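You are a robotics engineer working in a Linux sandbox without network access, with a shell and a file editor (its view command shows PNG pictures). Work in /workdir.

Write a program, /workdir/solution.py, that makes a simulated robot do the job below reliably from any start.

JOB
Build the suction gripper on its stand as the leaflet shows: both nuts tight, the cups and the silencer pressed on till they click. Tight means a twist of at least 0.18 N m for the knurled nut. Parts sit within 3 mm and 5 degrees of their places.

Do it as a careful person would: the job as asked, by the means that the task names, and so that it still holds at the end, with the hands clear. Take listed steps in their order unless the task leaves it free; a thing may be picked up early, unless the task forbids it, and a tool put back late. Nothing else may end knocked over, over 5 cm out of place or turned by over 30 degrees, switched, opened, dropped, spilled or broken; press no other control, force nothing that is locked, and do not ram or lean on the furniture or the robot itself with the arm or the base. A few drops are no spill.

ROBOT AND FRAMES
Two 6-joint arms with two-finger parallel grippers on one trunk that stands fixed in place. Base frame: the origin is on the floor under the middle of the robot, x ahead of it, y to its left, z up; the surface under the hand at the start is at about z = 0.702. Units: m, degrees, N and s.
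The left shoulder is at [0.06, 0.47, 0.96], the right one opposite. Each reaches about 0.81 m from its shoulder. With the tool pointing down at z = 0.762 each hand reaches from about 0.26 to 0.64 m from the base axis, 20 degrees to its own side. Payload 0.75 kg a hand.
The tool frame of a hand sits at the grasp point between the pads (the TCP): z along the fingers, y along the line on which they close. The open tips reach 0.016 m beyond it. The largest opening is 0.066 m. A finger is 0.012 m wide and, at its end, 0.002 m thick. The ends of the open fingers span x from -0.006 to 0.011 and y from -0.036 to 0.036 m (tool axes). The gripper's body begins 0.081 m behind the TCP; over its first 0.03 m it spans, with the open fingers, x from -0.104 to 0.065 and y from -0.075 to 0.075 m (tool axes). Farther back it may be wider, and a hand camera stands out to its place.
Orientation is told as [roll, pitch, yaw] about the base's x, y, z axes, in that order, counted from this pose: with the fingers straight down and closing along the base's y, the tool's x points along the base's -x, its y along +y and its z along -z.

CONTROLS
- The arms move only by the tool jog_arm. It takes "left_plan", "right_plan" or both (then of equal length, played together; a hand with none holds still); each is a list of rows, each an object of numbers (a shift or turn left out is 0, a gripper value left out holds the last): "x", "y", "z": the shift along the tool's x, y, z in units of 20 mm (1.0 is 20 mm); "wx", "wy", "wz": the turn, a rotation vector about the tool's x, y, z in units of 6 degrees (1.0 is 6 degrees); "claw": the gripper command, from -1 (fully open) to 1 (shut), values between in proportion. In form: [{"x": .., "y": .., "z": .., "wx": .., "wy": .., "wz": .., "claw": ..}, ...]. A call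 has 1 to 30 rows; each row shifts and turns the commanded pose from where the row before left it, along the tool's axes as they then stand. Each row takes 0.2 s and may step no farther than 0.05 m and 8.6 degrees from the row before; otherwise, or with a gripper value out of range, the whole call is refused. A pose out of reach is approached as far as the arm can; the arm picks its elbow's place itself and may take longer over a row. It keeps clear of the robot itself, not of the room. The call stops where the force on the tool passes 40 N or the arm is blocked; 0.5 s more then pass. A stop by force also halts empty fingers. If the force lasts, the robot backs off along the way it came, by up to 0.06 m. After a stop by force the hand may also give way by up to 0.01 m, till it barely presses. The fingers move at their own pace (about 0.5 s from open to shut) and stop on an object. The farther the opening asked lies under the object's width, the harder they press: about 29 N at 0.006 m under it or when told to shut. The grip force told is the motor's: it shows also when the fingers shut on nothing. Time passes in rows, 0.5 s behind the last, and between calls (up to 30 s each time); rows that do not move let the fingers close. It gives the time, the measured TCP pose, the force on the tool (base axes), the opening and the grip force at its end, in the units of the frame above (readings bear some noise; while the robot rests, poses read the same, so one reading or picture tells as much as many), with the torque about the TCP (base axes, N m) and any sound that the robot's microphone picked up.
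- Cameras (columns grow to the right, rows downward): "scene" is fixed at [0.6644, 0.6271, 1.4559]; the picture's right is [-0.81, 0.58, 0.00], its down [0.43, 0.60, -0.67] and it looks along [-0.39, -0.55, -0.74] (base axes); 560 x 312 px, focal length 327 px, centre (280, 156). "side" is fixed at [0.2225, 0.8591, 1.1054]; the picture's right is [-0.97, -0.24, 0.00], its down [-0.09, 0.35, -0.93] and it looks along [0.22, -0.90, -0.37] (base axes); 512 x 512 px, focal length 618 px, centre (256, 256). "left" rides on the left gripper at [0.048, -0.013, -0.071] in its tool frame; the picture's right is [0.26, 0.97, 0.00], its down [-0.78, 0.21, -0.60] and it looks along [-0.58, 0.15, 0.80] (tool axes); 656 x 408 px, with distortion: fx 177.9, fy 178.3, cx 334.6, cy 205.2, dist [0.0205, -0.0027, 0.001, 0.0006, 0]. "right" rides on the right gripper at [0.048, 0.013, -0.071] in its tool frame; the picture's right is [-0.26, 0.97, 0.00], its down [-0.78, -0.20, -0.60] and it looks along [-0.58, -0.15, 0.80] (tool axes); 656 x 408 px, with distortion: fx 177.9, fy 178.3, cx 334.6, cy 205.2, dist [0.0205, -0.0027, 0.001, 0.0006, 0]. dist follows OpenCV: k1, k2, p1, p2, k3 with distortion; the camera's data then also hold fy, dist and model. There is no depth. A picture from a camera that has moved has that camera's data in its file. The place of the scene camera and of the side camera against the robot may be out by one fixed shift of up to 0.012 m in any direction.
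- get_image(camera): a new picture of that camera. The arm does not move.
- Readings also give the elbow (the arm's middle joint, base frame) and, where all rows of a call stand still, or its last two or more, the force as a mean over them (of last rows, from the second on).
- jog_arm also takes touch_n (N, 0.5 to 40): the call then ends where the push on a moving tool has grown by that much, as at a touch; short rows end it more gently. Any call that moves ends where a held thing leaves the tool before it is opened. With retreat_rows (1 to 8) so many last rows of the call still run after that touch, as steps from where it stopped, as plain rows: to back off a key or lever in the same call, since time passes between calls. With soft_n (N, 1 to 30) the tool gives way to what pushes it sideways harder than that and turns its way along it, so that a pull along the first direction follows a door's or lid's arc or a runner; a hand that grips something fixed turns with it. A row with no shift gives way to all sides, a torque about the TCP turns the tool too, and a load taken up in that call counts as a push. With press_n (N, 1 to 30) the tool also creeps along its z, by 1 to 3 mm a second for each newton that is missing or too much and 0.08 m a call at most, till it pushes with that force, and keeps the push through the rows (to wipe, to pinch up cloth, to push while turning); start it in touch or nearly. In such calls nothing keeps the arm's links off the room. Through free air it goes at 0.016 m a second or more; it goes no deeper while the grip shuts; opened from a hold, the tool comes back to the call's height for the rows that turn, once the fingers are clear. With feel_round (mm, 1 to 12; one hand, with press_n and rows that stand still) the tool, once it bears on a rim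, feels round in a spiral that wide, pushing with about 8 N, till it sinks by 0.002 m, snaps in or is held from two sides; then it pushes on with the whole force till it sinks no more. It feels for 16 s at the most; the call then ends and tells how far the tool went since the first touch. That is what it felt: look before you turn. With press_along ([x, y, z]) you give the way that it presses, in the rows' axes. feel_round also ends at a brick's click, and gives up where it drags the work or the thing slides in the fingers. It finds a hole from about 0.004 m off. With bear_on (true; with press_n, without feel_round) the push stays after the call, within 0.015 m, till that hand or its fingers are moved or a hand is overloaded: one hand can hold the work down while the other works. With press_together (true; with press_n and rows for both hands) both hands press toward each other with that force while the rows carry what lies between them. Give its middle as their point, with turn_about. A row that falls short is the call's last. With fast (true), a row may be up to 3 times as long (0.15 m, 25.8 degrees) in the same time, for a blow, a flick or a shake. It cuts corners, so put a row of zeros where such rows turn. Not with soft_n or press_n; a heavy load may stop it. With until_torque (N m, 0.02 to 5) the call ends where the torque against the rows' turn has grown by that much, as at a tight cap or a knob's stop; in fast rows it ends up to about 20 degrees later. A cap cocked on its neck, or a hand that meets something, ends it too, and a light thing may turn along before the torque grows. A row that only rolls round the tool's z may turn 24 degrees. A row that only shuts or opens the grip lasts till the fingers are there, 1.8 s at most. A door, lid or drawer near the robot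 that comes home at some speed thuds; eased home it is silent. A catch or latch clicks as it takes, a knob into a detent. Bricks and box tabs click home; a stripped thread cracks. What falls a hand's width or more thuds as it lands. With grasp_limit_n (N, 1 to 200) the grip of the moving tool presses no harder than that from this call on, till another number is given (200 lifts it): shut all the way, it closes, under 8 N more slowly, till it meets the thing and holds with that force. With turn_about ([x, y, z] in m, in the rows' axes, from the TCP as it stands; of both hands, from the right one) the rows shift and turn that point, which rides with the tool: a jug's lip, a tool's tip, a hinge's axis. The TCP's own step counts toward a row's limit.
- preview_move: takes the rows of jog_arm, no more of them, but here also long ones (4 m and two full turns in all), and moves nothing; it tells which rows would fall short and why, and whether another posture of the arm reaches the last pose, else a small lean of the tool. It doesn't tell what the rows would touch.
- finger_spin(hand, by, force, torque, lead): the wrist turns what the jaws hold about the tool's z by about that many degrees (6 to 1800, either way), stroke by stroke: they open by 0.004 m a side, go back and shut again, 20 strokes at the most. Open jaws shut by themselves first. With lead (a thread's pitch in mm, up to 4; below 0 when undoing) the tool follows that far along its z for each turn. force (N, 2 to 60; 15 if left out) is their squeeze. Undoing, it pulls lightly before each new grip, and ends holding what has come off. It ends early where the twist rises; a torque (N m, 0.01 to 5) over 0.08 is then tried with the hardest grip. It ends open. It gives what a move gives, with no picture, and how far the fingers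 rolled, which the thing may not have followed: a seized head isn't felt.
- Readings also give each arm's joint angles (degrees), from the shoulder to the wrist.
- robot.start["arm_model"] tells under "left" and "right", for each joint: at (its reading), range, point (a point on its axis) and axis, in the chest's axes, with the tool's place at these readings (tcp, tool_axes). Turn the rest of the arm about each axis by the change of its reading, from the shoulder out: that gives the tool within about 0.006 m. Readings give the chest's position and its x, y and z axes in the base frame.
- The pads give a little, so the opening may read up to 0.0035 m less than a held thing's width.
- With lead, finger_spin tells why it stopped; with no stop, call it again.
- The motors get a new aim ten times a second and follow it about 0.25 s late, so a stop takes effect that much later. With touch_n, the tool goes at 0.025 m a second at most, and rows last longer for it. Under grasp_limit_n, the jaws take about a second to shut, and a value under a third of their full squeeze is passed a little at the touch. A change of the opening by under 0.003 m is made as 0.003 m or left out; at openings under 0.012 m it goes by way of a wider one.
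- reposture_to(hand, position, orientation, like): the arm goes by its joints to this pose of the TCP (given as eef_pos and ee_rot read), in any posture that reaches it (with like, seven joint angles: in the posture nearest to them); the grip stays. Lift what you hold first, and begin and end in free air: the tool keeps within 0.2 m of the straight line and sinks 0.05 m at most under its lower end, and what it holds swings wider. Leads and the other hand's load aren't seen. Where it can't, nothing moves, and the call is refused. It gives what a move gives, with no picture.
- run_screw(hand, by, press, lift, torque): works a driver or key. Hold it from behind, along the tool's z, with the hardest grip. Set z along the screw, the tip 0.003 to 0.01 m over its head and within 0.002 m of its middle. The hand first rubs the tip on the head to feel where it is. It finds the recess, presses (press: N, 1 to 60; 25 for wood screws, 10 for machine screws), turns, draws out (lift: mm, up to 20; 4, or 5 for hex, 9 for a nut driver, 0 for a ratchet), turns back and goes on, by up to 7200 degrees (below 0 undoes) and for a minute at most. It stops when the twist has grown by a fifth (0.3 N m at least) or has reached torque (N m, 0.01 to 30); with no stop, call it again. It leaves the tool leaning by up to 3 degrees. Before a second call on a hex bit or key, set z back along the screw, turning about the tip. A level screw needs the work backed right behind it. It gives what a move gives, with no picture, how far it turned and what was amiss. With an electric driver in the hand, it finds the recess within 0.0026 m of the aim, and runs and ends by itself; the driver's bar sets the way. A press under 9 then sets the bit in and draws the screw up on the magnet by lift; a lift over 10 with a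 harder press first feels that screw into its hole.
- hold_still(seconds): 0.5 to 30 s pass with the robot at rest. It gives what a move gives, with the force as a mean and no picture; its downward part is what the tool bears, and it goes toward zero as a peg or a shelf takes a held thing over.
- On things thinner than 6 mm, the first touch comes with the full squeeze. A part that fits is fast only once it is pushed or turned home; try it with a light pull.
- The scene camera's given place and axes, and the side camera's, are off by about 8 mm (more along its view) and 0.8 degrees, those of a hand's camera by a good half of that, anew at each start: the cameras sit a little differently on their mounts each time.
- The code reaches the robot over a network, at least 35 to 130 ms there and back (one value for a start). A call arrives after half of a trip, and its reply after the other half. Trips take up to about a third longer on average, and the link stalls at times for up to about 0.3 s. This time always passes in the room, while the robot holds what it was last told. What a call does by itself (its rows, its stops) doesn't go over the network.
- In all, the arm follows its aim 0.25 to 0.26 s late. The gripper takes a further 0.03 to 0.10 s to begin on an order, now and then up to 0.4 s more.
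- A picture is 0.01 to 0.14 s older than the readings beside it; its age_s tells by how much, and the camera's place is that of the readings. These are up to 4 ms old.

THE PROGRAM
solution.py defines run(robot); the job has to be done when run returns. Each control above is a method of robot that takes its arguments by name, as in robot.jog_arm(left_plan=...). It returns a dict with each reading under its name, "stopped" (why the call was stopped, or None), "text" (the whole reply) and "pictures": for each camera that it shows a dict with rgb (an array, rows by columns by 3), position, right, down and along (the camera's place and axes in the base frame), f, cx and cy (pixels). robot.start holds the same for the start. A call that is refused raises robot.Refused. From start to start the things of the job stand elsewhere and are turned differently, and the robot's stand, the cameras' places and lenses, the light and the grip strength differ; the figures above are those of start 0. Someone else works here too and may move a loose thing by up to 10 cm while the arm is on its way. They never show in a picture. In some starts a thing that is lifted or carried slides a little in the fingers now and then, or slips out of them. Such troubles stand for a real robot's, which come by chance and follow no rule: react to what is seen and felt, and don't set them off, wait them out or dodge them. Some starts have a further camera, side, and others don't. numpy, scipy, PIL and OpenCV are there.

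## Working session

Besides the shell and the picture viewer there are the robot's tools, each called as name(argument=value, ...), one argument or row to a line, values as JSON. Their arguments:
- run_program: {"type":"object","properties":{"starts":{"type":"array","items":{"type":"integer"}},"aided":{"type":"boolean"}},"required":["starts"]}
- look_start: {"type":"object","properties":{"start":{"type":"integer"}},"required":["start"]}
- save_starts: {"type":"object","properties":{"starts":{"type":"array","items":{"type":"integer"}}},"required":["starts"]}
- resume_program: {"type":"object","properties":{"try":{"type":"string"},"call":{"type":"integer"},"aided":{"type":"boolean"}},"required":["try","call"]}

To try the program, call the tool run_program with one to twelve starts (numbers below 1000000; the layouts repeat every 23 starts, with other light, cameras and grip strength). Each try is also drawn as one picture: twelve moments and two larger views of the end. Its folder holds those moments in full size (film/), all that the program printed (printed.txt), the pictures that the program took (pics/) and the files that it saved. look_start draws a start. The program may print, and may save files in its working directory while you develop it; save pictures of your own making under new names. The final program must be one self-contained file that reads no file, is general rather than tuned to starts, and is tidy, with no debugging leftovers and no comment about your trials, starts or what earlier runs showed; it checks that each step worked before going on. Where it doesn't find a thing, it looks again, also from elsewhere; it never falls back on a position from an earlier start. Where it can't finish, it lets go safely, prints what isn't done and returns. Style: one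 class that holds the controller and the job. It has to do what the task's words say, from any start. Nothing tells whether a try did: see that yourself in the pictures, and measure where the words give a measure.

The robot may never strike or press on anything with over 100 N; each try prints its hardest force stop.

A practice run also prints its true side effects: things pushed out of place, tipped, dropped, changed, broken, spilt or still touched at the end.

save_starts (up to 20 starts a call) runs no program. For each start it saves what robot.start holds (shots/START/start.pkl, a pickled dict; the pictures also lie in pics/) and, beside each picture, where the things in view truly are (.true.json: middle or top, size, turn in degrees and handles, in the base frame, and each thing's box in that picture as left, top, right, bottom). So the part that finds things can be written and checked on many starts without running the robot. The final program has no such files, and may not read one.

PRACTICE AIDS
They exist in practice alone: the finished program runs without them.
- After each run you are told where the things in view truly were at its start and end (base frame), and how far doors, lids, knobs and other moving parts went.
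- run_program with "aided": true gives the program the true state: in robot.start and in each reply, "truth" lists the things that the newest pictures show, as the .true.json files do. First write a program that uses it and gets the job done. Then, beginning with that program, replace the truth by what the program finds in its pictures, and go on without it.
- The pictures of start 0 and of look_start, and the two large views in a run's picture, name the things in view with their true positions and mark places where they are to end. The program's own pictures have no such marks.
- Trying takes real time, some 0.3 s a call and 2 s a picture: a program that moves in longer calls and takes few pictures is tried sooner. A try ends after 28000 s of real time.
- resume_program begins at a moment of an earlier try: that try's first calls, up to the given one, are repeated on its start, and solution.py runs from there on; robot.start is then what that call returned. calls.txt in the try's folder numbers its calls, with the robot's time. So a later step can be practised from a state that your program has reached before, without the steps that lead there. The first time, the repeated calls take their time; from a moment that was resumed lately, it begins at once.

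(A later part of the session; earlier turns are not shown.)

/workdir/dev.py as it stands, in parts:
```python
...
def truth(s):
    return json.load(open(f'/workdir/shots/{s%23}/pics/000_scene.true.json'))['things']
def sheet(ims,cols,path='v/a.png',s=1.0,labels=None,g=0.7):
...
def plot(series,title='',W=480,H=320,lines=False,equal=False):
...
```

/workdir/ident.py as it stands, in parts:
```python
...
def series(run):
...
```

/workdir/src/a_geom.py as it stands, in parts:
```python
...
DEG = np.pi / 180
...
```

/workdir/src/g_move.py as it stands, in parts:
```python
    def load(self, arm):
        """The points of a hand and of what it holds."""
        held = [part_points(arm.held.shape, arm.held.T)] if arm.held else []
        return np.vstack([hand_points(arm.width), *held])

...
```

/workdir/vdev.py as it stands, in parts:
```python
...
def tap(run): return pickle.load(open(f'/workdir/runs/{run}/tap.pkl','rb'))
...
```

View /workdir/start0/pics/000_scene.png

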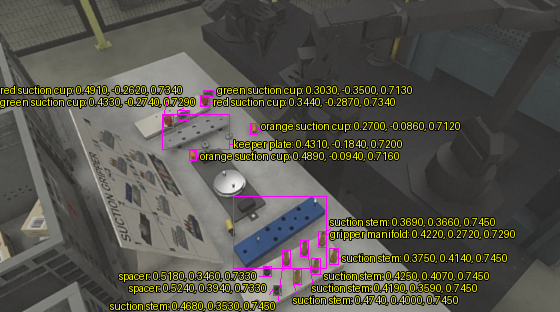

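```bash
cd /workdir && ls v shots/0 shots/0/pics runs/009_start9 | head -100; python3 -c "
from dev import *
for t in truth(0): print(t)
"; cat runs/009_start9/log.txt | cut -c1-220 | head -90
```

```text
runs/009_start9:
calls.txt
film
film.png
log.txt
pics
printed.txt
solution.py
tap.pkl

shots/0:
pics
start.pkl

shots/0/pics:
000_left.json
000_left.png
000_left.true.json
000_right.json
000_right.png
000_right.true.json
000_scene.json
000_scene.png
000_scene.true.json
000_side.json
000_side.png
000_side.true.json

v:
a.png
b.png
c.png
m0.png
m1.png
m2.png
m3.png
{'name': 'gripper manifold', 'centre': [0.422, 0.272, 0.729], 'size': [0.25, 0.056, 0.054], 'yaw': 0.0, 'tilt': 0, 'foot_top_z': [0.702, 0.755], 'box': [233, 196, 326, 268]}
{'name': 'keeper plate', 'centre': [0.431, -0.184, 0.72], 'size': [0.21, 0.056, 0.008], 'yaw': -3.0, 'tilt': 0, 'foot_top_z': [0.716, 0.724], 'box': [162, 114, 229, 149]}
{'name': 'suction stem', 'centre': [0.375, 0.414, 0.745], 'size': [0.018, 0.018, 0.074], 'yaw': -98.0, 'tilt': 0, 'foot_top_z': [0.708, 0.782], 'box': [329, 248, 338, 264]}
{'name': 'suction stem', 'centre': [0.369, 0.366, 0.745], 'size': [0.018, 0.018, 0.074], 'yaw': -98.0, 'tilt': 0, 'foot_top_z': [0.708, 0.782], 'box': [318, 231, 326, 247]}
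{'name': 'suction stem', 'centre': [0.425, 0.407, 0.745], 'size': [0.018, 0.018, 0.074], 'yaw': -98.0, 'tilt': 0, 'foot_top_z': [0.708, 0.782], 'box': [311, 258, 320, 274]}
{'name': 'suction stem', 'centre': [0.419, 0.359, 0.745], 'size': [0.018, 0.018, 0.074], 'yaw': -98.0, 'tilt': 0, 'foot_top_z': [0.708, 0.782], 'box': [300, 240, 308, 256]}
{'name': 'suction stem', 'centre': [0.474, 0.4, 0.745], 'size': [0.018, 0.018, 0.074], 'yaw': -98.0, 'tilt': 0, 'foot_top_z': [0.708, 0.782], 'box': [293, 269, 301, 284]}
{'name': 'suction stem', 'centre': [0.468, 0.353, 0.745], 'size': [0.018, 0.018, 0.074], 'yaw': -98.0, 'tilt': 0, 'foot_top_z': [0.708, 0.782], 'box': [282, 250, 290, 266]}
{'name': 'spacer', 'centre': [0.524, 0.394, 0.733], 'size': [0.018, 0.018, 0.014], 'yaw': -98.0, 'tilt': 0, 'foot_top_z': [0.726, 0.74], 'box': [273, 285, 281, 295]}
{'name': 'spacer', 'centre': [0.518, 0.346, 0.733], 'size': [0.018, 0.018, 0.014], 'yaw': -98.0, 'tilt': 0, 'foot_top_z': [0.726, 0.74], 'box': [263, 266, 271, 276]}
{'name': 'green suction cup', 'centre': [0.303, -0.35, 0.713], 'size': [0.024, 0.024, 0.032], 'yaw': -127.0, 'tilt': 87, 'foot_top_z': [0.697, 0.729], 'box': [203, 90, 213, 96]}
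{'name': 'green suction cup', 'centre': [0.433, -0.274, 0.729], 'size': [0.024, 0.024, 0.032], 'yaw': -164.0, 'tilt': 87, 'foot_top_z': [0.716, 0.742], 'box': [177, 110, 189, 120]}
{'name': 'red suction cup', 'centre': [0.491, -0.262, 0.734], 'size': [0.03, 0.03, 0.032], 'yaw': -105.0, 'tilt': 0, 'foot_top_z': [0.718, 0.75], 'box': [163, 115, 173, 127]}
{'name': 'red suction cup', 'centre': [0.344, -0.287, 0.734], 'size': [0.03, 0.03, 0.032], 'yaw': -50.0, 'tilt': 0, 'foot_top_z': [0.718, 0.75], 'box': [200, 95, 209, 106]}
{'name': 'orange suction cup', 'centre': [0.27, -0.086, 0.712], 'size': [0.021, 0.021, 0.032], 'yaw': 142.0, 'tilt': 87, 'foot_top_z': [0.698, 0.725], 'box': [250, 123, 257, 134]}
{'name': 'orange suction cup', 'centre': [0.489, -0.094, 0.716], 'size': [0.021, 0.021, 0.032], 'yaw': -98.0, 'tilt': 105, 'foot_top_z': [0.702, 0.731], 'box': [189, 150, 196, 160]}
stand 122.65446224256293 [0.55 0.   0.7 ]
stand 194.5736434108527 [0.4  0.08 0.7 ]
  look right stand stand 0.94/338 [ 5.6  2.  -1.2  1.1 -0.2 -0.4]
  look right stand stand 0.90/371 [-2.3 -0.8 -0.5  0.6 -0.2  0.3]
  look right stand stand 0.86/215 [-0.9  2.2 -0.2  0.2 -0.1  0.4]
  look right stand stand 0.94/316 [ 0.4 -1.4 -1.9 -0.1 -0.2 -0.1]
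right offset [ 1.17  0.19 -0.06 -2.33  0.28  3.47] stand [401.2   72.34 702.09]
  look left stand stand 0.90/322 [ 1.8 10.9 -7.2  3.5 -0.2 -5. ]
  look left stand stand 0.89/367 [ 1.3  2.5 -1.4 -0.4  0.  -0.2]
  look left stand stand 0.87/198 [ 0.1 -1.5 -0.9 -0.2 -0.  -0.2]
  look left stand stand 0.92/316 [ 0.1  2.1  0.7  0.1 -0.   0. ]
left offset [ 0.4   0.11 -0.95 -2.58 -1.19 -2.52] stand [412.49  65.45 702.05]
  look left man manifold 1.00/277 [ 6.5 -5.4  1.   0.3 -0.1 -0.7]
 plan manifold 1.3281221369736835 left 14
  look left pre manifold 1.00/232 [ 1.3  2.1  0.5  0.3 -0.  -0.1]
  look left pre2 manifold 1.00/230 [ 0.3  0.5 -0.1  0.1 -0.1  0. ]
  miss [-0.54 -0.35 -0.31 -0.2  -0.14 -0.  ]
  open: z 724.5 F [-2.1  2.6  2.2] M [0.08 0.02 0.02] w 66.0 gf 0.1 stop None {}
  shut: z 724.1 F [-2.1  5.2  1.1] M [-0.04 -0.24 -0.02] w 55.9 gf 28.3 stop None {}
  look left shut manifold 0.99/225 [ 0.5 -0.5 -0.1  0.1 -0.3  0.1]
  lifted: z 769.2 F [ 2.6 -3.2 -8.9] M [-0.02 -0.03 -0.03] w 55.9 gf 27.8 stop None {}
  look left held manifold 0.92/210 [ 0.   0.1  0.  -0.  -0.   0.1]
  slid [ 0.04  0.06 -0.06 -0.04 -0.03 -0.07]
  look left over manifold 0.96/220 [ 0.   0.1  0.   0.  -0.  -0. ] | stand 0.94/30 [-0.3 -0.8 -0.4 -0.1  0.1 -0. ]
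  look left hover manifold 0.98/223 [ 0.   0.1  0.   0.   0.  -0. ] | stand 1.00/29 [-0.1 -0.1 -0.2 -0.   0.   0. ]
  hover err [-1.14 -0.27 -0.3  -0.02 -0.06  0.05]
  look left hover manifold 0.99/226 [ 0.  0.  0.  0. -0. -0.] | stand 1.00/29 [-0.1  0.  -0.   0.   0.   0. ]
  hover err [-1.42  0.53 -0.13  0.34  0.09 -0.  ]
  look left hover manifold 0.99/226 [ 0.  0.  0. -0.  0. -0.] | stand 1.00/30 [ 0.1 -0.2  0.3 -0.  -0.   0. ]
  hover err [-1.27 -0.14  0.56  0.23  0.06 -0.07]
  look left hover manifold 0.99/225 [ 0.  0.  0.  0.  0. -0.] | stand 0.97/29 [ 0.1 -0.5  0.3 -0.  -0.  -0. ]
  hover err [ 1.25  0.42  1.66 -0.01 -0.05 -0.06]
  FEEL 4.6s ['the left tool went since the first touch: [0.0014, 0.0002, -0.016]', 'stopped in row 3 (left hand): it sank and bears again, or is held from two sides; the commanded pose is now the measured one']
  felt: z 754.6 F [-2.5  1.1 -1.3] M [-0.15 -0.2   0.03] w 55.9 gf 27.5 stop stopped in row 3 (left hand): it sank and bears again, or is held from two sides; the commanded pose is now the measured one {'the left tool we
   err [ 0.71 -0.31 -0.95 -0.42  0.44 -0.31]
  look left down manifold 0.98/224 [-0.   0.1 -0.  -0.3  0.  -0. ] | stand 1.00/30 [-0.3 -0.5  0.3  0.   0.1 -0. ]
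  opened: z 754.2 F [-0.2  0.   0.1] M [-0.03 -0.03  0.04] w 65.9 gf 0.0 stop None {}
  look left after stand 0.94/101 [ 0.7  0.2 -1.6  0.1 -0.1  0.1] | manifold 0.98/225 [-0.1 -1.1  1.6 -0.6 -0.  -0.1]
placed [ 0.27  0.65 -1.74  0.27  0.51 -0.23]
  look left check stand 0.89/47 [-1.6 -0.3 -0.6  0.1  0.1 -0.1] | manifold 0.98/272 [ 0.  -0.1  1.4  0.1 -0.3  0.4] | keeper 0.97/117 [ 7.2 -4.3  0.5 -0.1 -0.2 -0.9]
  look left stems stem 0.99/81 [ 9.4 -3.1 -0.5  0.1 -0.3 -0.1] | stem 0.33/11 BAD [ 4.4 -6.6  0.2 -0.  -0.1  0. ] | stem 1.00/91 [ 9.1 -3.4 -0.5  0.1 -0.2 -0.1] | stem 0.99/83 [ 9.1 -4.8 -0.1  0.  -0.2 -0. ] | stem 0.92/
 plan stem 0.733800475700747 left 2
  look left pre stem 1.00/64 [ 3.1 -0.8  0.3 -0.  -0.4  0.1]
  look left pre2 stem 0.93/69 [ 1.4  0.5 -0.2  0.  -0.2  0. ]
  miss [-0.25  0.18 -0.32 -0.16  0.05 -0.37]
  open: z 767.3 F [ 1.3 -0.1  2. ] M [0.02 0.04 0.  ] w 24.1 gf 0.0 stop None {}
  shut: z 766.9 F [0.7 1.2 3.2] M [0.03 0.06 0.05] w 10.7 gf 28.2 stop None {}
  look left shut WIDE | stem 0.64/35 [ 0.1  0.  -0.2 -0.1  0.1  0. ]
  lifted: z 808.5 F [-1.3  0.1 -2.9] M [-0.04 -0.02 -0.01] w 10.7 gf 28.0 stop None {}
  look left held WIDE | stem 0.67/35 [ 0.1  0.1 -0.3 -0.   0.1 -0. ]
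  slid [-0.06 -0.25  0.4   0.45  1.    0.07]
  look left over WIDE | stem 0.85/44 [ 0.1 -0.2  0.4  0.6 -0.1  0. ] | manifold 0.98/109 [ 0.5 -0.5  1.  -0.2 -0.  -0.1]
  look left hover WIDE | stem 0.77/40 [-0.3  0.4 -3.1 -2.1 -0.9  0. ] | manifold 0.98/96 [-0.  -0.2  0.1 -0.1  0.  -0. ]
  hover err [ 0.39 -0.78 11.31  1.48  0.78  0.24]
  look left hover stem 0.80/41 [ 0.  -0.1  1.   0.7  0.4 -0.7] | manifold 0.98/102 [ 0.2  0.2 -0.2 -0.  -0.  -0. ]
  hover err [-1.19 -2.15 -1.74 -0.76 -0.45  0.62]
  look left hover stem 0.83/43 [-0.  -0.1 -0.4 -0.5 -0.2 -0.5] | manifold 0.98/94 [ 0.   0.1 -0.  -0.   0.  -0. ]
  hover err [ 0.34 -0.24  2.17 -0.    0.04  0.48]
  FEEL 19.0s ['the left tool went since the first touch: [0.0025, -0.0017, -0.0031]']
  felt: z 808.1 F [-2.   2.6  6.2] M [0.07 0.07 0.09] w 10.7 gf 27.8 stop None {'the left tool went since the first touch': [0.0025, -0.0017, -0.0031]}
   err [-6.32  7.1  -9.55  1.53  1.43  1.3 ]
  look left down WIDE | stem 0.83/40 [ 0.1 -0.1  3.8  1.6  0.7  0.1] | manifold 0.99/79 [-0.   0.1  0.3  0.  -0.   0. ]
  opened: z 801.6 F [-2.8  3.   1. ] M [-0.03  0.   -0.02] w 23.7 gf 0.0 stop None {}
  look left after manifold 0.98/185 [-0.2 -0.4 -0.2 -0.2  0.1  0. ] | stem 0.97/72 [-0.2  0.3  2.5  0.6  0.8  0. ]
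placed [ -5.99   5.84 -16.4   -0.79  -0.18  -0.14]
 plan stem 1.1156775864318786 left 0
  look left pre stem 0.83/91 [ 9.1 -1.3 -1.1 -0.2 -0.1  0. ]
  look left pre2 stem 0.83/95 [ 0.2 -0.7  0.5 -0.3 -0.2  0. ]
  miss [-0.16 -0.79 -0.1   0.19 -0.08  0.08]
  open: z 768.3 F [-2.2  1.5  2.6] M [0.05 0.06 0.05] w 23.7 gf 0.0 stop None {}
  shut: z 768.1 F [-2.4  1.4  0.7] M [-0.07 -0.01 -0.01] w 10.7 gf 27.6 stop None {}
  look left shut WIDE | stem 0.70/53 [ 0.1  0.5 -0.2 -0.9  0.   0. ]
  lifted: z 808.8 F [-0.1 -0.2 -2.8] M [-0.07 -0.05  0.01] w 10.7 gf 28.0 stop None {}
  look left held stem 0.95/75 [-0.1 -0.8  0.4  4.3 -0.2  0. ]
  slid [-1.8   0.53  0.7  -0.8  -4.23  0.49]
  look left over stem 0.85/67 [ 0.1 -0.1  0.1  0.1  0.3  0.5] | manifold 0.98/298 [-1.1  1.2 -0.3  0.5 -0.2  0.3]
  look left hover stem 0.87/67 [-0.1  0.  -0.1 -0.  -0.   0.2] | manifold 0.99/290 [ 0.   0.3  0.2  0.2 -0.2  0.2]
  hover err [ 0.38 -1.27  5.47 -0.46 -0.45  0.13]
  look left hover WIDE | stem 0.85/71 [ 0.3 -0.  -1.2 -0.2 -0.9 -0. ] | manifold 0.99/288 [-0.1  0.1 -0.2  0.1 -0.1  0.1]
  hover err [-0.56 -1.71  1.96 -0.25  0.55  0.46]
  look left hover stem 0.81/69 [ 0.  -0.1 -0.1  0.   0.   0. ] | manifold 0.99/283 [-0.2 -0.1  0.   0.  -0.1  0. ]
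  hover err [ 1.33 -1.4   2.18 -0.1  -0.07 -0.17]
  look left hover stem 0.80/66 [ 0.  -0.   0.   0.1 -0.   0. ] | manifold 0.98/287 [ 0.  -0.2  0.1  0.  -0.   0.1]
  hover err [-0.06  1.96 -1.1   0.18 -0.06 -0.34]
  FEEL 18.2s ['the left tool went since the first touch: [-0.0032, 0.0004, -0.0028]']
  felt: z 810.3 F [ 3.  -4.5  6.8] M [-0.08  0.03 -0.02] w 10.7 gf 27.7 stop None {'the left tool went since the first touch': [-0.0032, 0.0004, -0.0028]}
   err [ -2.34   6.43 -13.09   1.92   1.33  -0.61]
  look left down WIDE | stem 0.84/56 [ 0.7 -0.3  2.9 -0.7 -1.7 -0. ] | manifold 0.99/297 [-0.   0.9  0.   0.1 -0.1  0.1]
  opened: z 805.1 F [ 0.5 -1.6  1.3] M [-0.02 -0.01 -0.03] w 23.7 gf 0.0 stop None {}
  look left after manifold 0.94/292 [-0.4 -0.3 -0.3  0.  -0.1 -0. ] | stem 0.35/36 BAD [-4.3  9.9  1.4  4.9  4.1  0.1]
```

```bash
cd /workdir && df -h /workdir | tail -1 && du -sh runs && cat > t14.py <<'E'
from ident import *
from dev import plot
P=[[] for j in range(6)]
for run in('009_start9','009_start0','008_start4','007_start9'):
    S=[s for s in series(run) if s.arm=='left']
    ok=[i for i in range(1,len(S)) if not S[i].stop and not S[i-1].stop and 'went' not in S[i].text and 'went' not in S[i-1].text and 'out of' not in S[i].text]
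    for j in range(6):
        x=np.array([(S[i].qs[-1]-S[i].qs[-2])[j] for i in ok])/DEG; y=np.array([(S[i].cmd-S[i].q)[j] for i in ok])/DEG
        m=abs(y)<2.5; P[j].append((np.arcsinh(x[m]/.2),y[m]))
sheet([plot(p,'j%d lead vs asinh(last row/.2deg)'%j) for j,p in enumerate(P)],3,g=1)
E
python3 t14.py
```

```text
/dev/vda        252G  3.1G   79G   4% /
826M	runs
```

View /workdir/v/a.png

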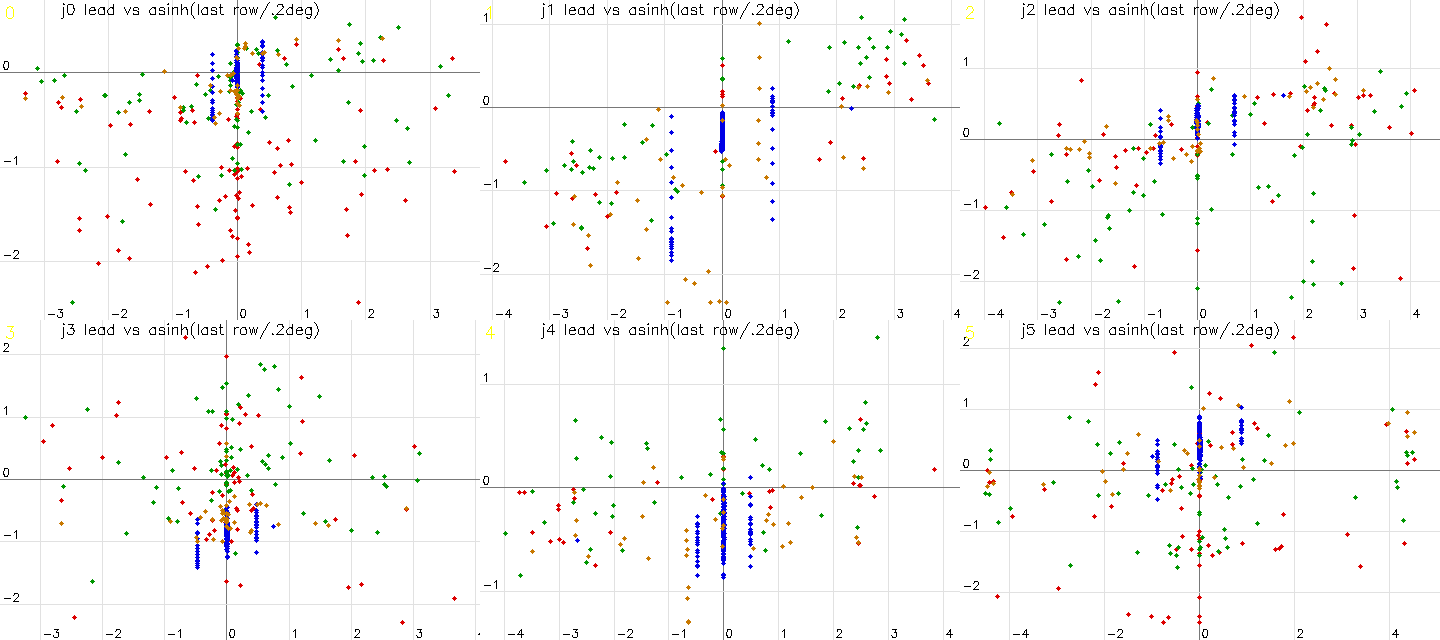

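```bash
cd /workdir && cat > t14.py <<'E'
from ident import *
from dev import plot
KP=np.array([90,265,227,30,65,10.])
ims=[]
for run in('009_start9','007_start9'):
    S=[s for s in series(run) if s.arm=='left']; n=np.arange(len(S)); st=[i for i in n if S[i].stop or 'went' in S[i].text or 'out of' in S[i].text] or [0]
    for j in range(6):
        y=np.array([(s.cmd-s.q)[j] for s in S])/DEG; t=np.array([s.tau[j]/KP[j] for s in S])/DEG
        ims.append(plot([(n,np.clip(y-t,-3,3)),(n,np.clip(t,-3,3)),(st,0*np.array(st)+2.9)],'%s j%d lead-tau/KP, tau/KP'%(run,j),W=480,H=220))
sheet(ims,3,g=1)
E
python3 t14.py
```

```text
(no output)
```

View /workdir/v/a.png

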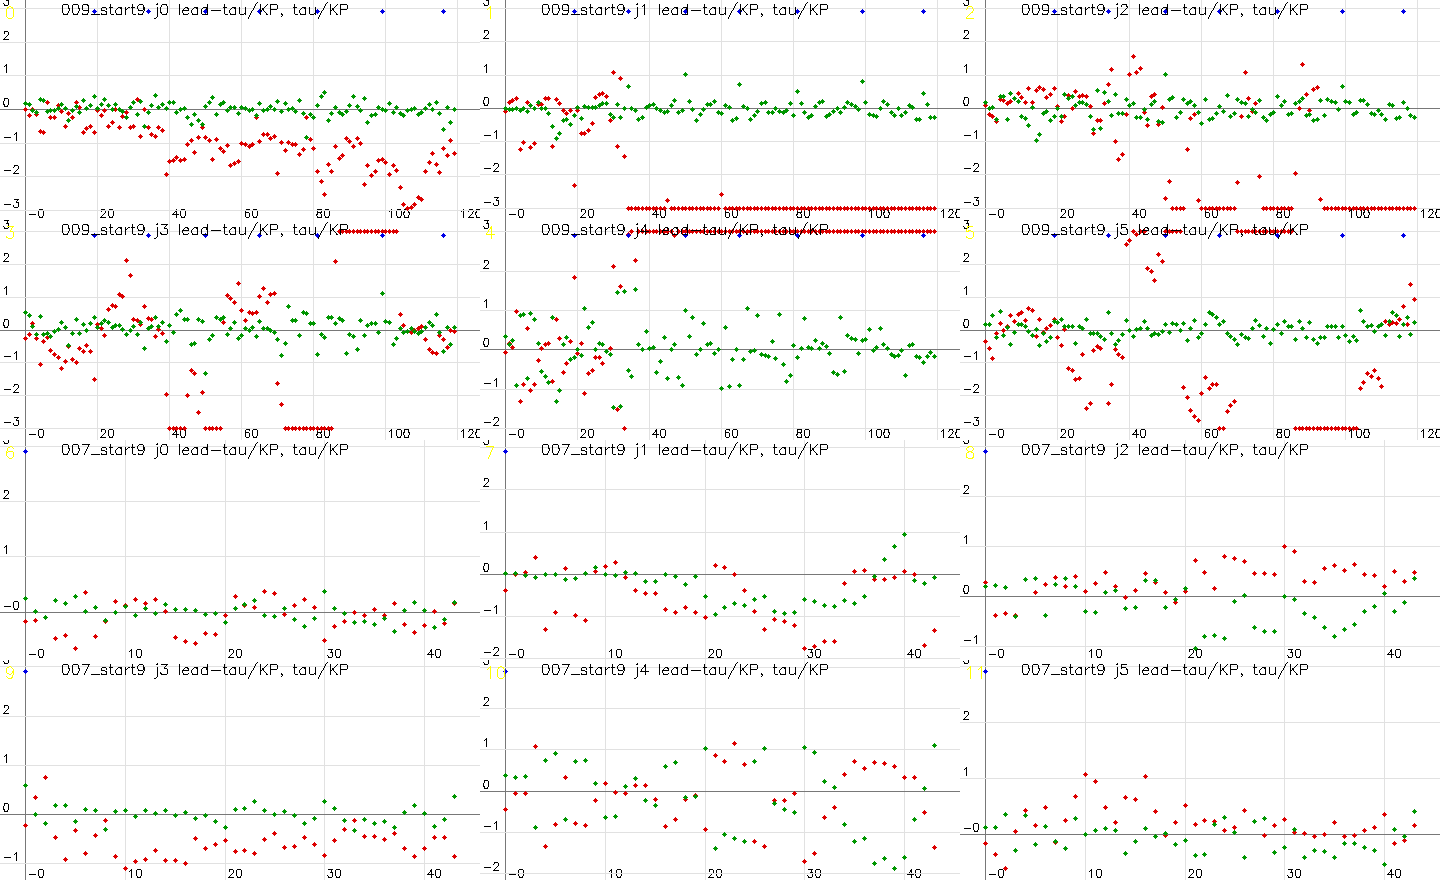

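```bash
cd /workdir && ls -la /tmp/*.pkl && cat > t14.py <<'E'
from vdev import *
D=pickle.load(open('/tmp/D2.pkl','rb'))
print(D.keys(), vars(D[0]).keys())
for i,v in enumerate(D[0].V): print(i,v.arm.name,v.tag,v.T[:3,3],v.T[:3,2])
sheet([np.clip(D[s].V[i].rgb*190,0,255).astype(np.uint8) for s,i in((1,12),(1,13),(5,12),(5,14),(10,13),(11,12))],2,s=1.1,g=.9)
E
python3 t14.py
```

```text
-rw-r--r-- 1 agent agent 389601274 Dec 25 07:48 /tmp/D.pkl
-rw-r--r-- 1 agent agent 389601972 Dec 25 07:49 /tmp/D2.pkl
-rw-r--r-- 1 agent agent   2958627 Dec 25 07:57 /tmp/tap.pklTraceback (most recent call last):
  File "/workdir/t14.py", line 3, in <module>
    print(D.keys(), vars(D[0]).keys())
                         ~^^^
KeyError: 0
```

View /workdir/v/a.png

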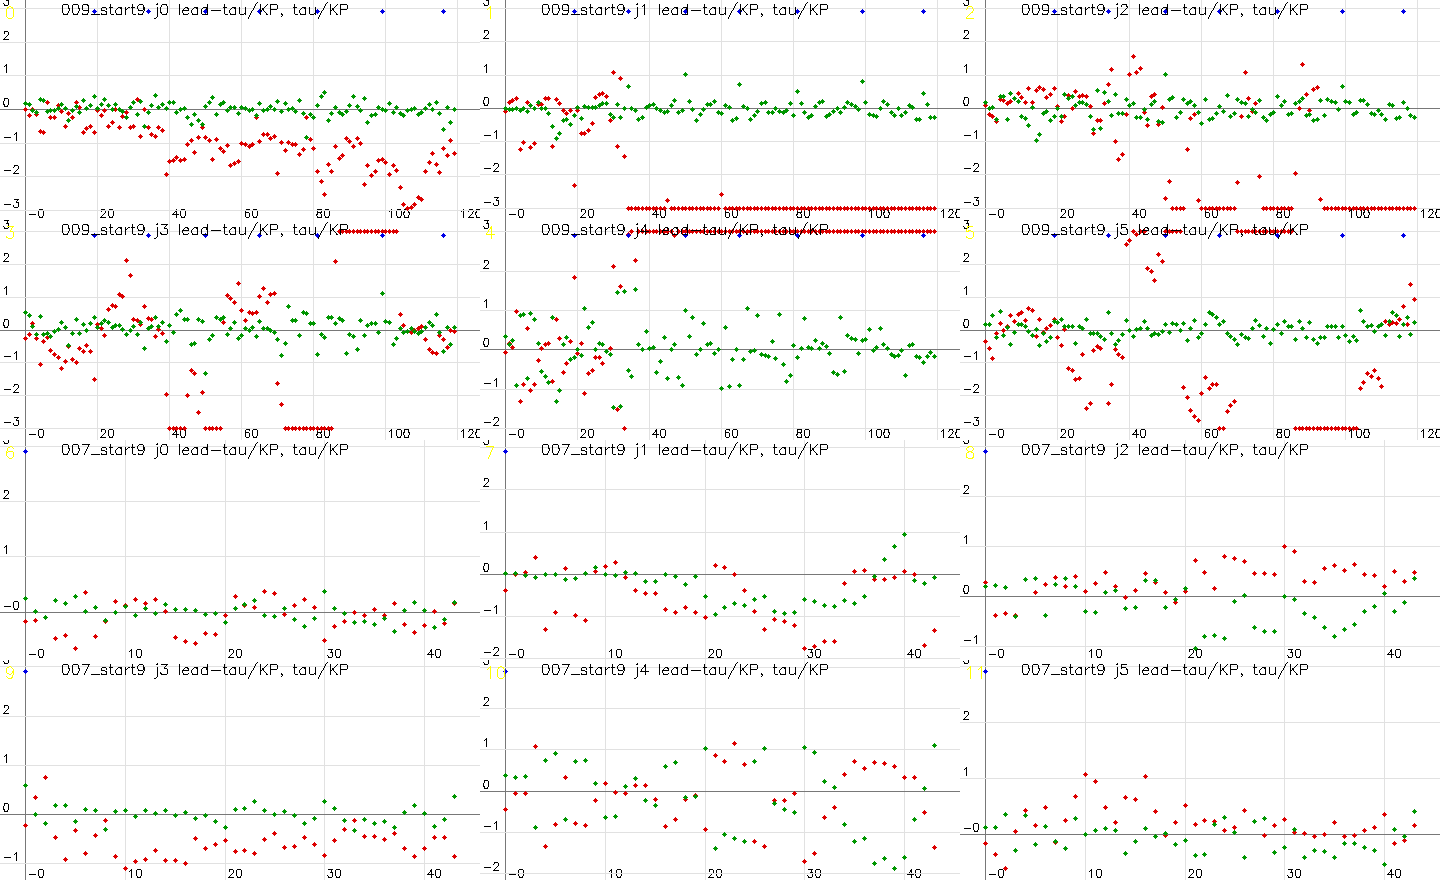

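```bash
cd /workdir && cat > t14.py <<'E'
from vdev import *
D=pickle.load(open('/tmp/D2.pkl','rb'))
print(D.keys(), vars(D[1]).keys())
for i,v in enumerate(D[1].V): print(i,v.arm.name,v.tag,v.T[:3,3],v.T[:3,2])
E
python3 t14.py; cat e3.py
```

```text
dict_keys([1, 2, 4, 5, 6, 7, 8, 9, 10, 11]) dict_keys(['V', 'things', 'T'])
0 left start [0.37 0.34 1.11] [ 0.59  0.1  -0.8 ]
1 right start [ 0.3  -0.04  1.04] [ 0.52 -0.17 -0.84]
2 right s [ 0.26 -0.41  0.98] [ 0.38 -0.1  -0.92]
3 left s [0.26 0.41 0.98] [ 0.47  0.09 -0.88]
4 right s [ 0.27 -0.12  0.98] [ 0.37 -0.17 -0.91]
5 right s [ 0.42 -0.07  0.95] [ 0.47 -0.17 -0.87]
6 right c [ 0.38 -0.06  0.92] [ 0.39  0.3  -0.87]
7 right s [ 0.48 -0.3   0.98] [ 0.36 -0.11 -0.93]
8 left s [0.26 0.12 0.97] [ 0.45  0.11 -0.88]
9 left s [0.45 0.15 0.97] [ 0.45  0.09 -0.89]
10 left c [0.4  0.13 0.93] [ 0.37 -0.3  -0.88]
11 left s [0.47 0.41 0.97] [ 0.45  0.09 -0.89]
def experiment(robot):
    b=GripperBuilder(robot); tr=robot.start['truth']
    k=np.array([t for t in tr if 'keeper' in t['name']][0]['centre'])
    for arm in b.arms: b.calibrate(b.snap(arm,robot.start['pictures'][arm.name]))
    def go(arm,T,tag):
        q=b.joints(arm,T)
        if leeway(q)<0: print('far',tag,T[:3,3]); return
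        b.follow(arm,[q]); robot.tag=tag; v=b.snap(arm); robot.tag=''; return v
    def reach(arm,p,head=0):
        for back in np.arange(0,0.3,0.01):
            out=unit((p-arm.shoulder)*[1,1,0]); T=pointing(p-out*back,head,-10*DEG+back*4)
            if leeway(b.joints(arm,T))>.03: return T
    L,R=b.arms
    go(R,pointing((0.30,-0.42,0.9),0,-10*DEG),'s')
    go(L,pointing((0.30,0.42,0.9),0,-10*DEG),'s')
    for arm in(R,L):
        s=arm.side; b.grip(arm,0.04); robot.tag='claw'; print(b.calibrate(b.snap(arm))); b.grip(arm,0.066)
        go(arm,reach(arm,np.array((0.30,s*0.13,0.9))),'s')
        go(arm,reach(arm,np.array((k[0],s*0.1+k[1]+0.23,0.89))),'s')
        go(arm,reach(arm,np.array((k[0]-0.06,s*0.05+k[1]+0.23,0.85)),-s*0.9),'c')
        go(arm,reach(arm,np.array((k[0]+0.02,s*0.36+k[1]+0.23,0.9))),'s')
```

```bash
cd /workdir && cat > t14.py <<'E'
from vdev import *
D=pickle.load(open('/tmp/D2.pkl','rb'))
sheet([np.clip(D[s].V[i].rgb*190,0,255).astype(np.uint8)[20:330,60:600] for s,i in((1,4),(1,2),(5,4),(5,7),(10,4),(11,2))],2,s=1.45,g=.9)
E
python3 t14.py
```

```text
(no output)
```

View /workdir/v/a.png

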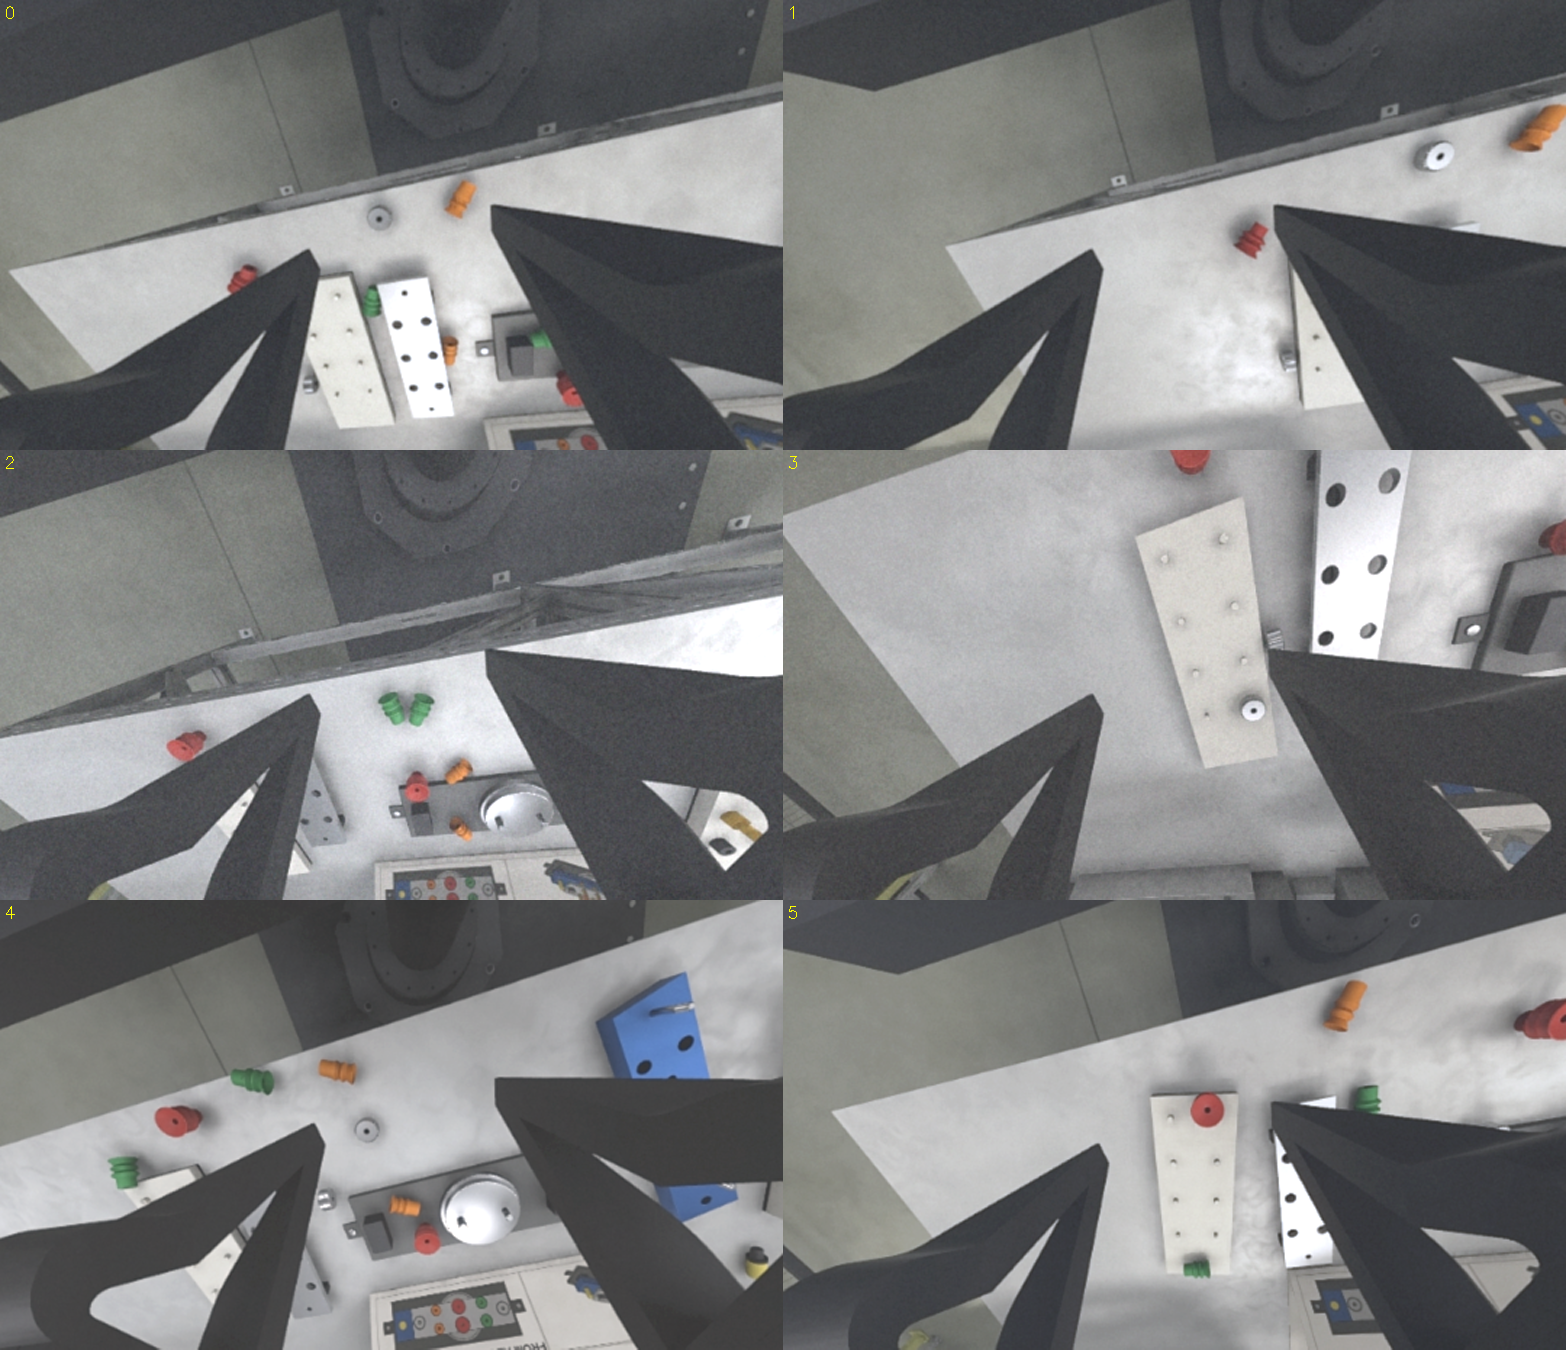

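```bash
cd /workdir && python3 - <<'E'
from vdev import *
L=[l for l in tap('009_start9')[1] if l['name']=='get_image']
print([(i,l['tag']) for i,l in enumerate(L)][20:])
P=lambda i:list(L[i]['r']['pictures'].values())[0]['rgb']
idx=[i for i,l in enumerate(L) if l['tag']=='held'][1:]
pre=[i for i,l in enumerate(L) if l['tag']=='pre2'][1:]
sheet([P(i)[130:300,270:440] for i in (idx[1],idx[3],pre[1],pre[3],idx[0],idx[4])],3,s=3,g=.8)
E
```

```text
[(20, 'hover'), (21, 'hover'), (22, 'down'), (23, 'after'), (24, 'check'), (25, 'stems'), (26, 'pre'), (27, 'pre2'), (28, 'shut'), (29, 'held'), (30, 'over'), (31, 'hover'), (32, 'hover'), (33, 'hover'), (34, 'down'), (35, 'after'), (36, 'pre'), (37, 'pre2'), (38, 'shut'), (39, 'held'), (40, 'over'), (41, 'hover'), (42, 'hover'), (43, 'hover'), (44, 'hover'), (45, 'down'), (46, 'after'), (47, 'pre'), (48, 'pre2'), (49, 'shut'), (50, 'held'), (51, 'over'), (52, 'hover'), (53, 'hover'), (54, 'hover'), (55, 'hover'), (56, 'down'), (57, 'after'), (58, 'pre'), (59, 'pre2'), (60, 'shut'), (61, 'held'), (62, 'over'), (63, 'hover'), (64, 'hover'), (65, 'hover'), (66, 'down'), (67, 'after'), (68, 'pre'), (69, 'pre2'), (70, 'shut'), (71, 'held'), (72, 'over'), (73, 'hover'), (74, 'hover'), (75, 'hover'), (76, 'hover'), (77, 'down'), (78, 'after'), (79, 'pre'), (80, 'pre2'), (81, 'shut'), (82, 'held'), (83, 'over'), (84, 'hover'), (85, 'hover'), (86, 'hover'), (87, 'hover'), (88, 'down'), (89, 'after')]
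```

View /workdir/v/a.png

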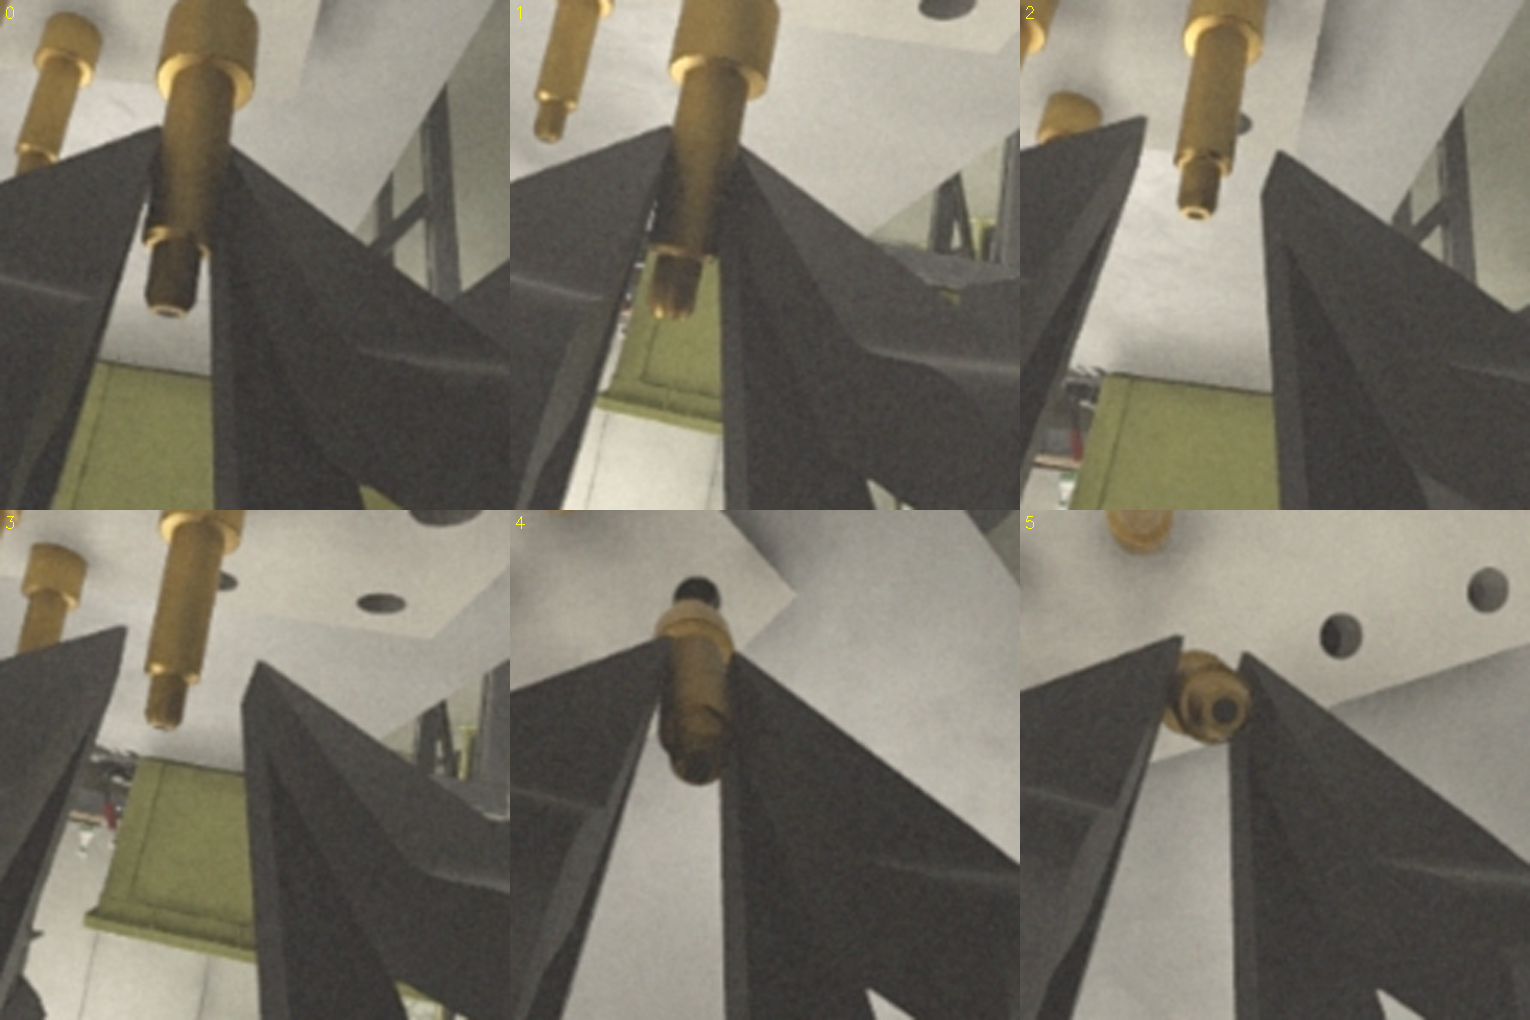

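```bash
cd /workdir && ls runs/009_start9/pics | head -12; ls runs/009_start9/pics | wc -l; head -12 runs/009_start9/calls.txt | cut -c1-150; python3 - <<'E'
from vdev import *
st,L=tap('009_start9')
g=[l for l in L if l['name']=='get_image'][0]
print({k:(v if k!='pictures' else {c:{a:b for a,b in p.items() if a!='rgb'} for c,p in v.items()}) for k,v in g['r'].items() if k!='truth'})
print({k:v for k,v in L[0]['r'].items() if k!='truth'})
E
```

```text
000_left.json
000_left.png
000_right.json
000_right.png
000_scene.json
000_scene.png
000_side.json
000_side.png
003_right.json
003_right.png
007_right.json
007_right.png
188
1 1.8 s jog_arm
2 2.9 s jog_arm
3 3.0 s get_image
4 4.1 s jog_arm
5 5.6 s jog_arm
6 5.8 s get_image
7 7.3 s jog_arm
8 7.5 s get_image
9 9.0 s jog_arm
10 9.2 s get_image
11 11.4 s jog_arm
12 11.6 s get_image
{'stopped': None, 'text': 'taken', 'taken': '', 'pictures': {'right': {'position': array([ 0.3 , -0.  ,  1.02]), 'right': array([ 0.25,  0.97, -0.02]), 'down': array([ 0.79, -0.19,  0.59]), 'along': array([ 0.57, -0.16, -0.81]), 'f': 177.9, 'cx': 334.6, 'cy': 205.2, 'fy': 178.3, 'dist': array([ 0.02, -0.  ,  0.  ,  0.  ,  0.  ]), 'model': 'radial', 'age_s': 0.018}}}
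{'stopped': None, 'text': "time_s: 1.8\nleft_eef_pos: [0.2799, 0.4496, 0.9818]\nleft_ee_rot: [-0.3, -0.7, 0.1]\nleft_wrist_force: [2.0, -1.7, 0.6]\nleft_moment: [0.02, 0.04, 0.03]\nleft_grip_width: 0.066\nleft_grip_force: 0.2\nleft_joint angles: [5.1, -24.8, 0.0, 129.5, 0.2, 74.7, 5.1]\nleft_elbow: [-0.0119, 0.476, 1.2571]\nright_eef_pos: [0.3505, -0.0154, 0.9499]\nright_ee_rot: [-1.1, 0.8, 0.5]\nright_wrist_force: [0.7, 0.7, 0.1]\nright_moment: [-0.02, 0.01, -0.01]\nright_grip_width: 0.066\nright_grip_force: 0.1\nright_joint angles: [57.4, 41.7, 0.0, 47.3, 0.1, 92.4, 56.9]\nright_elbow: [0.192, -0.264, 1.1439]\nleft joints allow a turn about the tool's z of: [180.0, -170.0]\nchest position: [-0.0, 0.0, 0.9599]\nchest axes: [[1.0, 0.0, 0.0], [0.0, 1.0, 0.0], [0.0, 0.0, 1.0]]", 'time_s': 1.8, 'left_eef_pos': [0.2799, 0.4496, 0.9818], 'left_ee_rot': [-0.3, -0.7, 0.1], 'left_wrist_force': [2.0, -1.7, 0.6], 'left_moment': [0.02, 0.04, 0.03], 'left_grip_width': 0.066, 'left_grip_force': 0.2, 'left_joint angles': [5.1, -24.8, 0.0, 129.5, 0.2, 74.7, 5.1], 'left_elbow': [-0.0119, 0.476, 1.2571], 'right_eef_pos': [0.3505, -0.0154, 0.9499], 'right_ee_rot': [-1.1, 0.8, 0.5], 'right_wrist_force': [0.7, 0.7, 0.1], 'right_moment': [-0.02, 0.01, -0.01], 'right_grip_width': 0.066, 'right_grip_force': 0.1, 'right_joint angles': [57.4, 41.7, 0.0, 47.3, 0.1, 92.4, 56.9], 'right_elbow': [0.192, -0.264, 1.1439], "left joints allow a turn about the tool's z of": [180.0, -170.0], 'chest position': [-0.0, 0.0, 0.9599], 'chest axes': [[1.0, 0.0, 0.0], [0.0, 1.0, 0.0], [0.0, 0.0, 1.0]], 'pictures': {}}
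```

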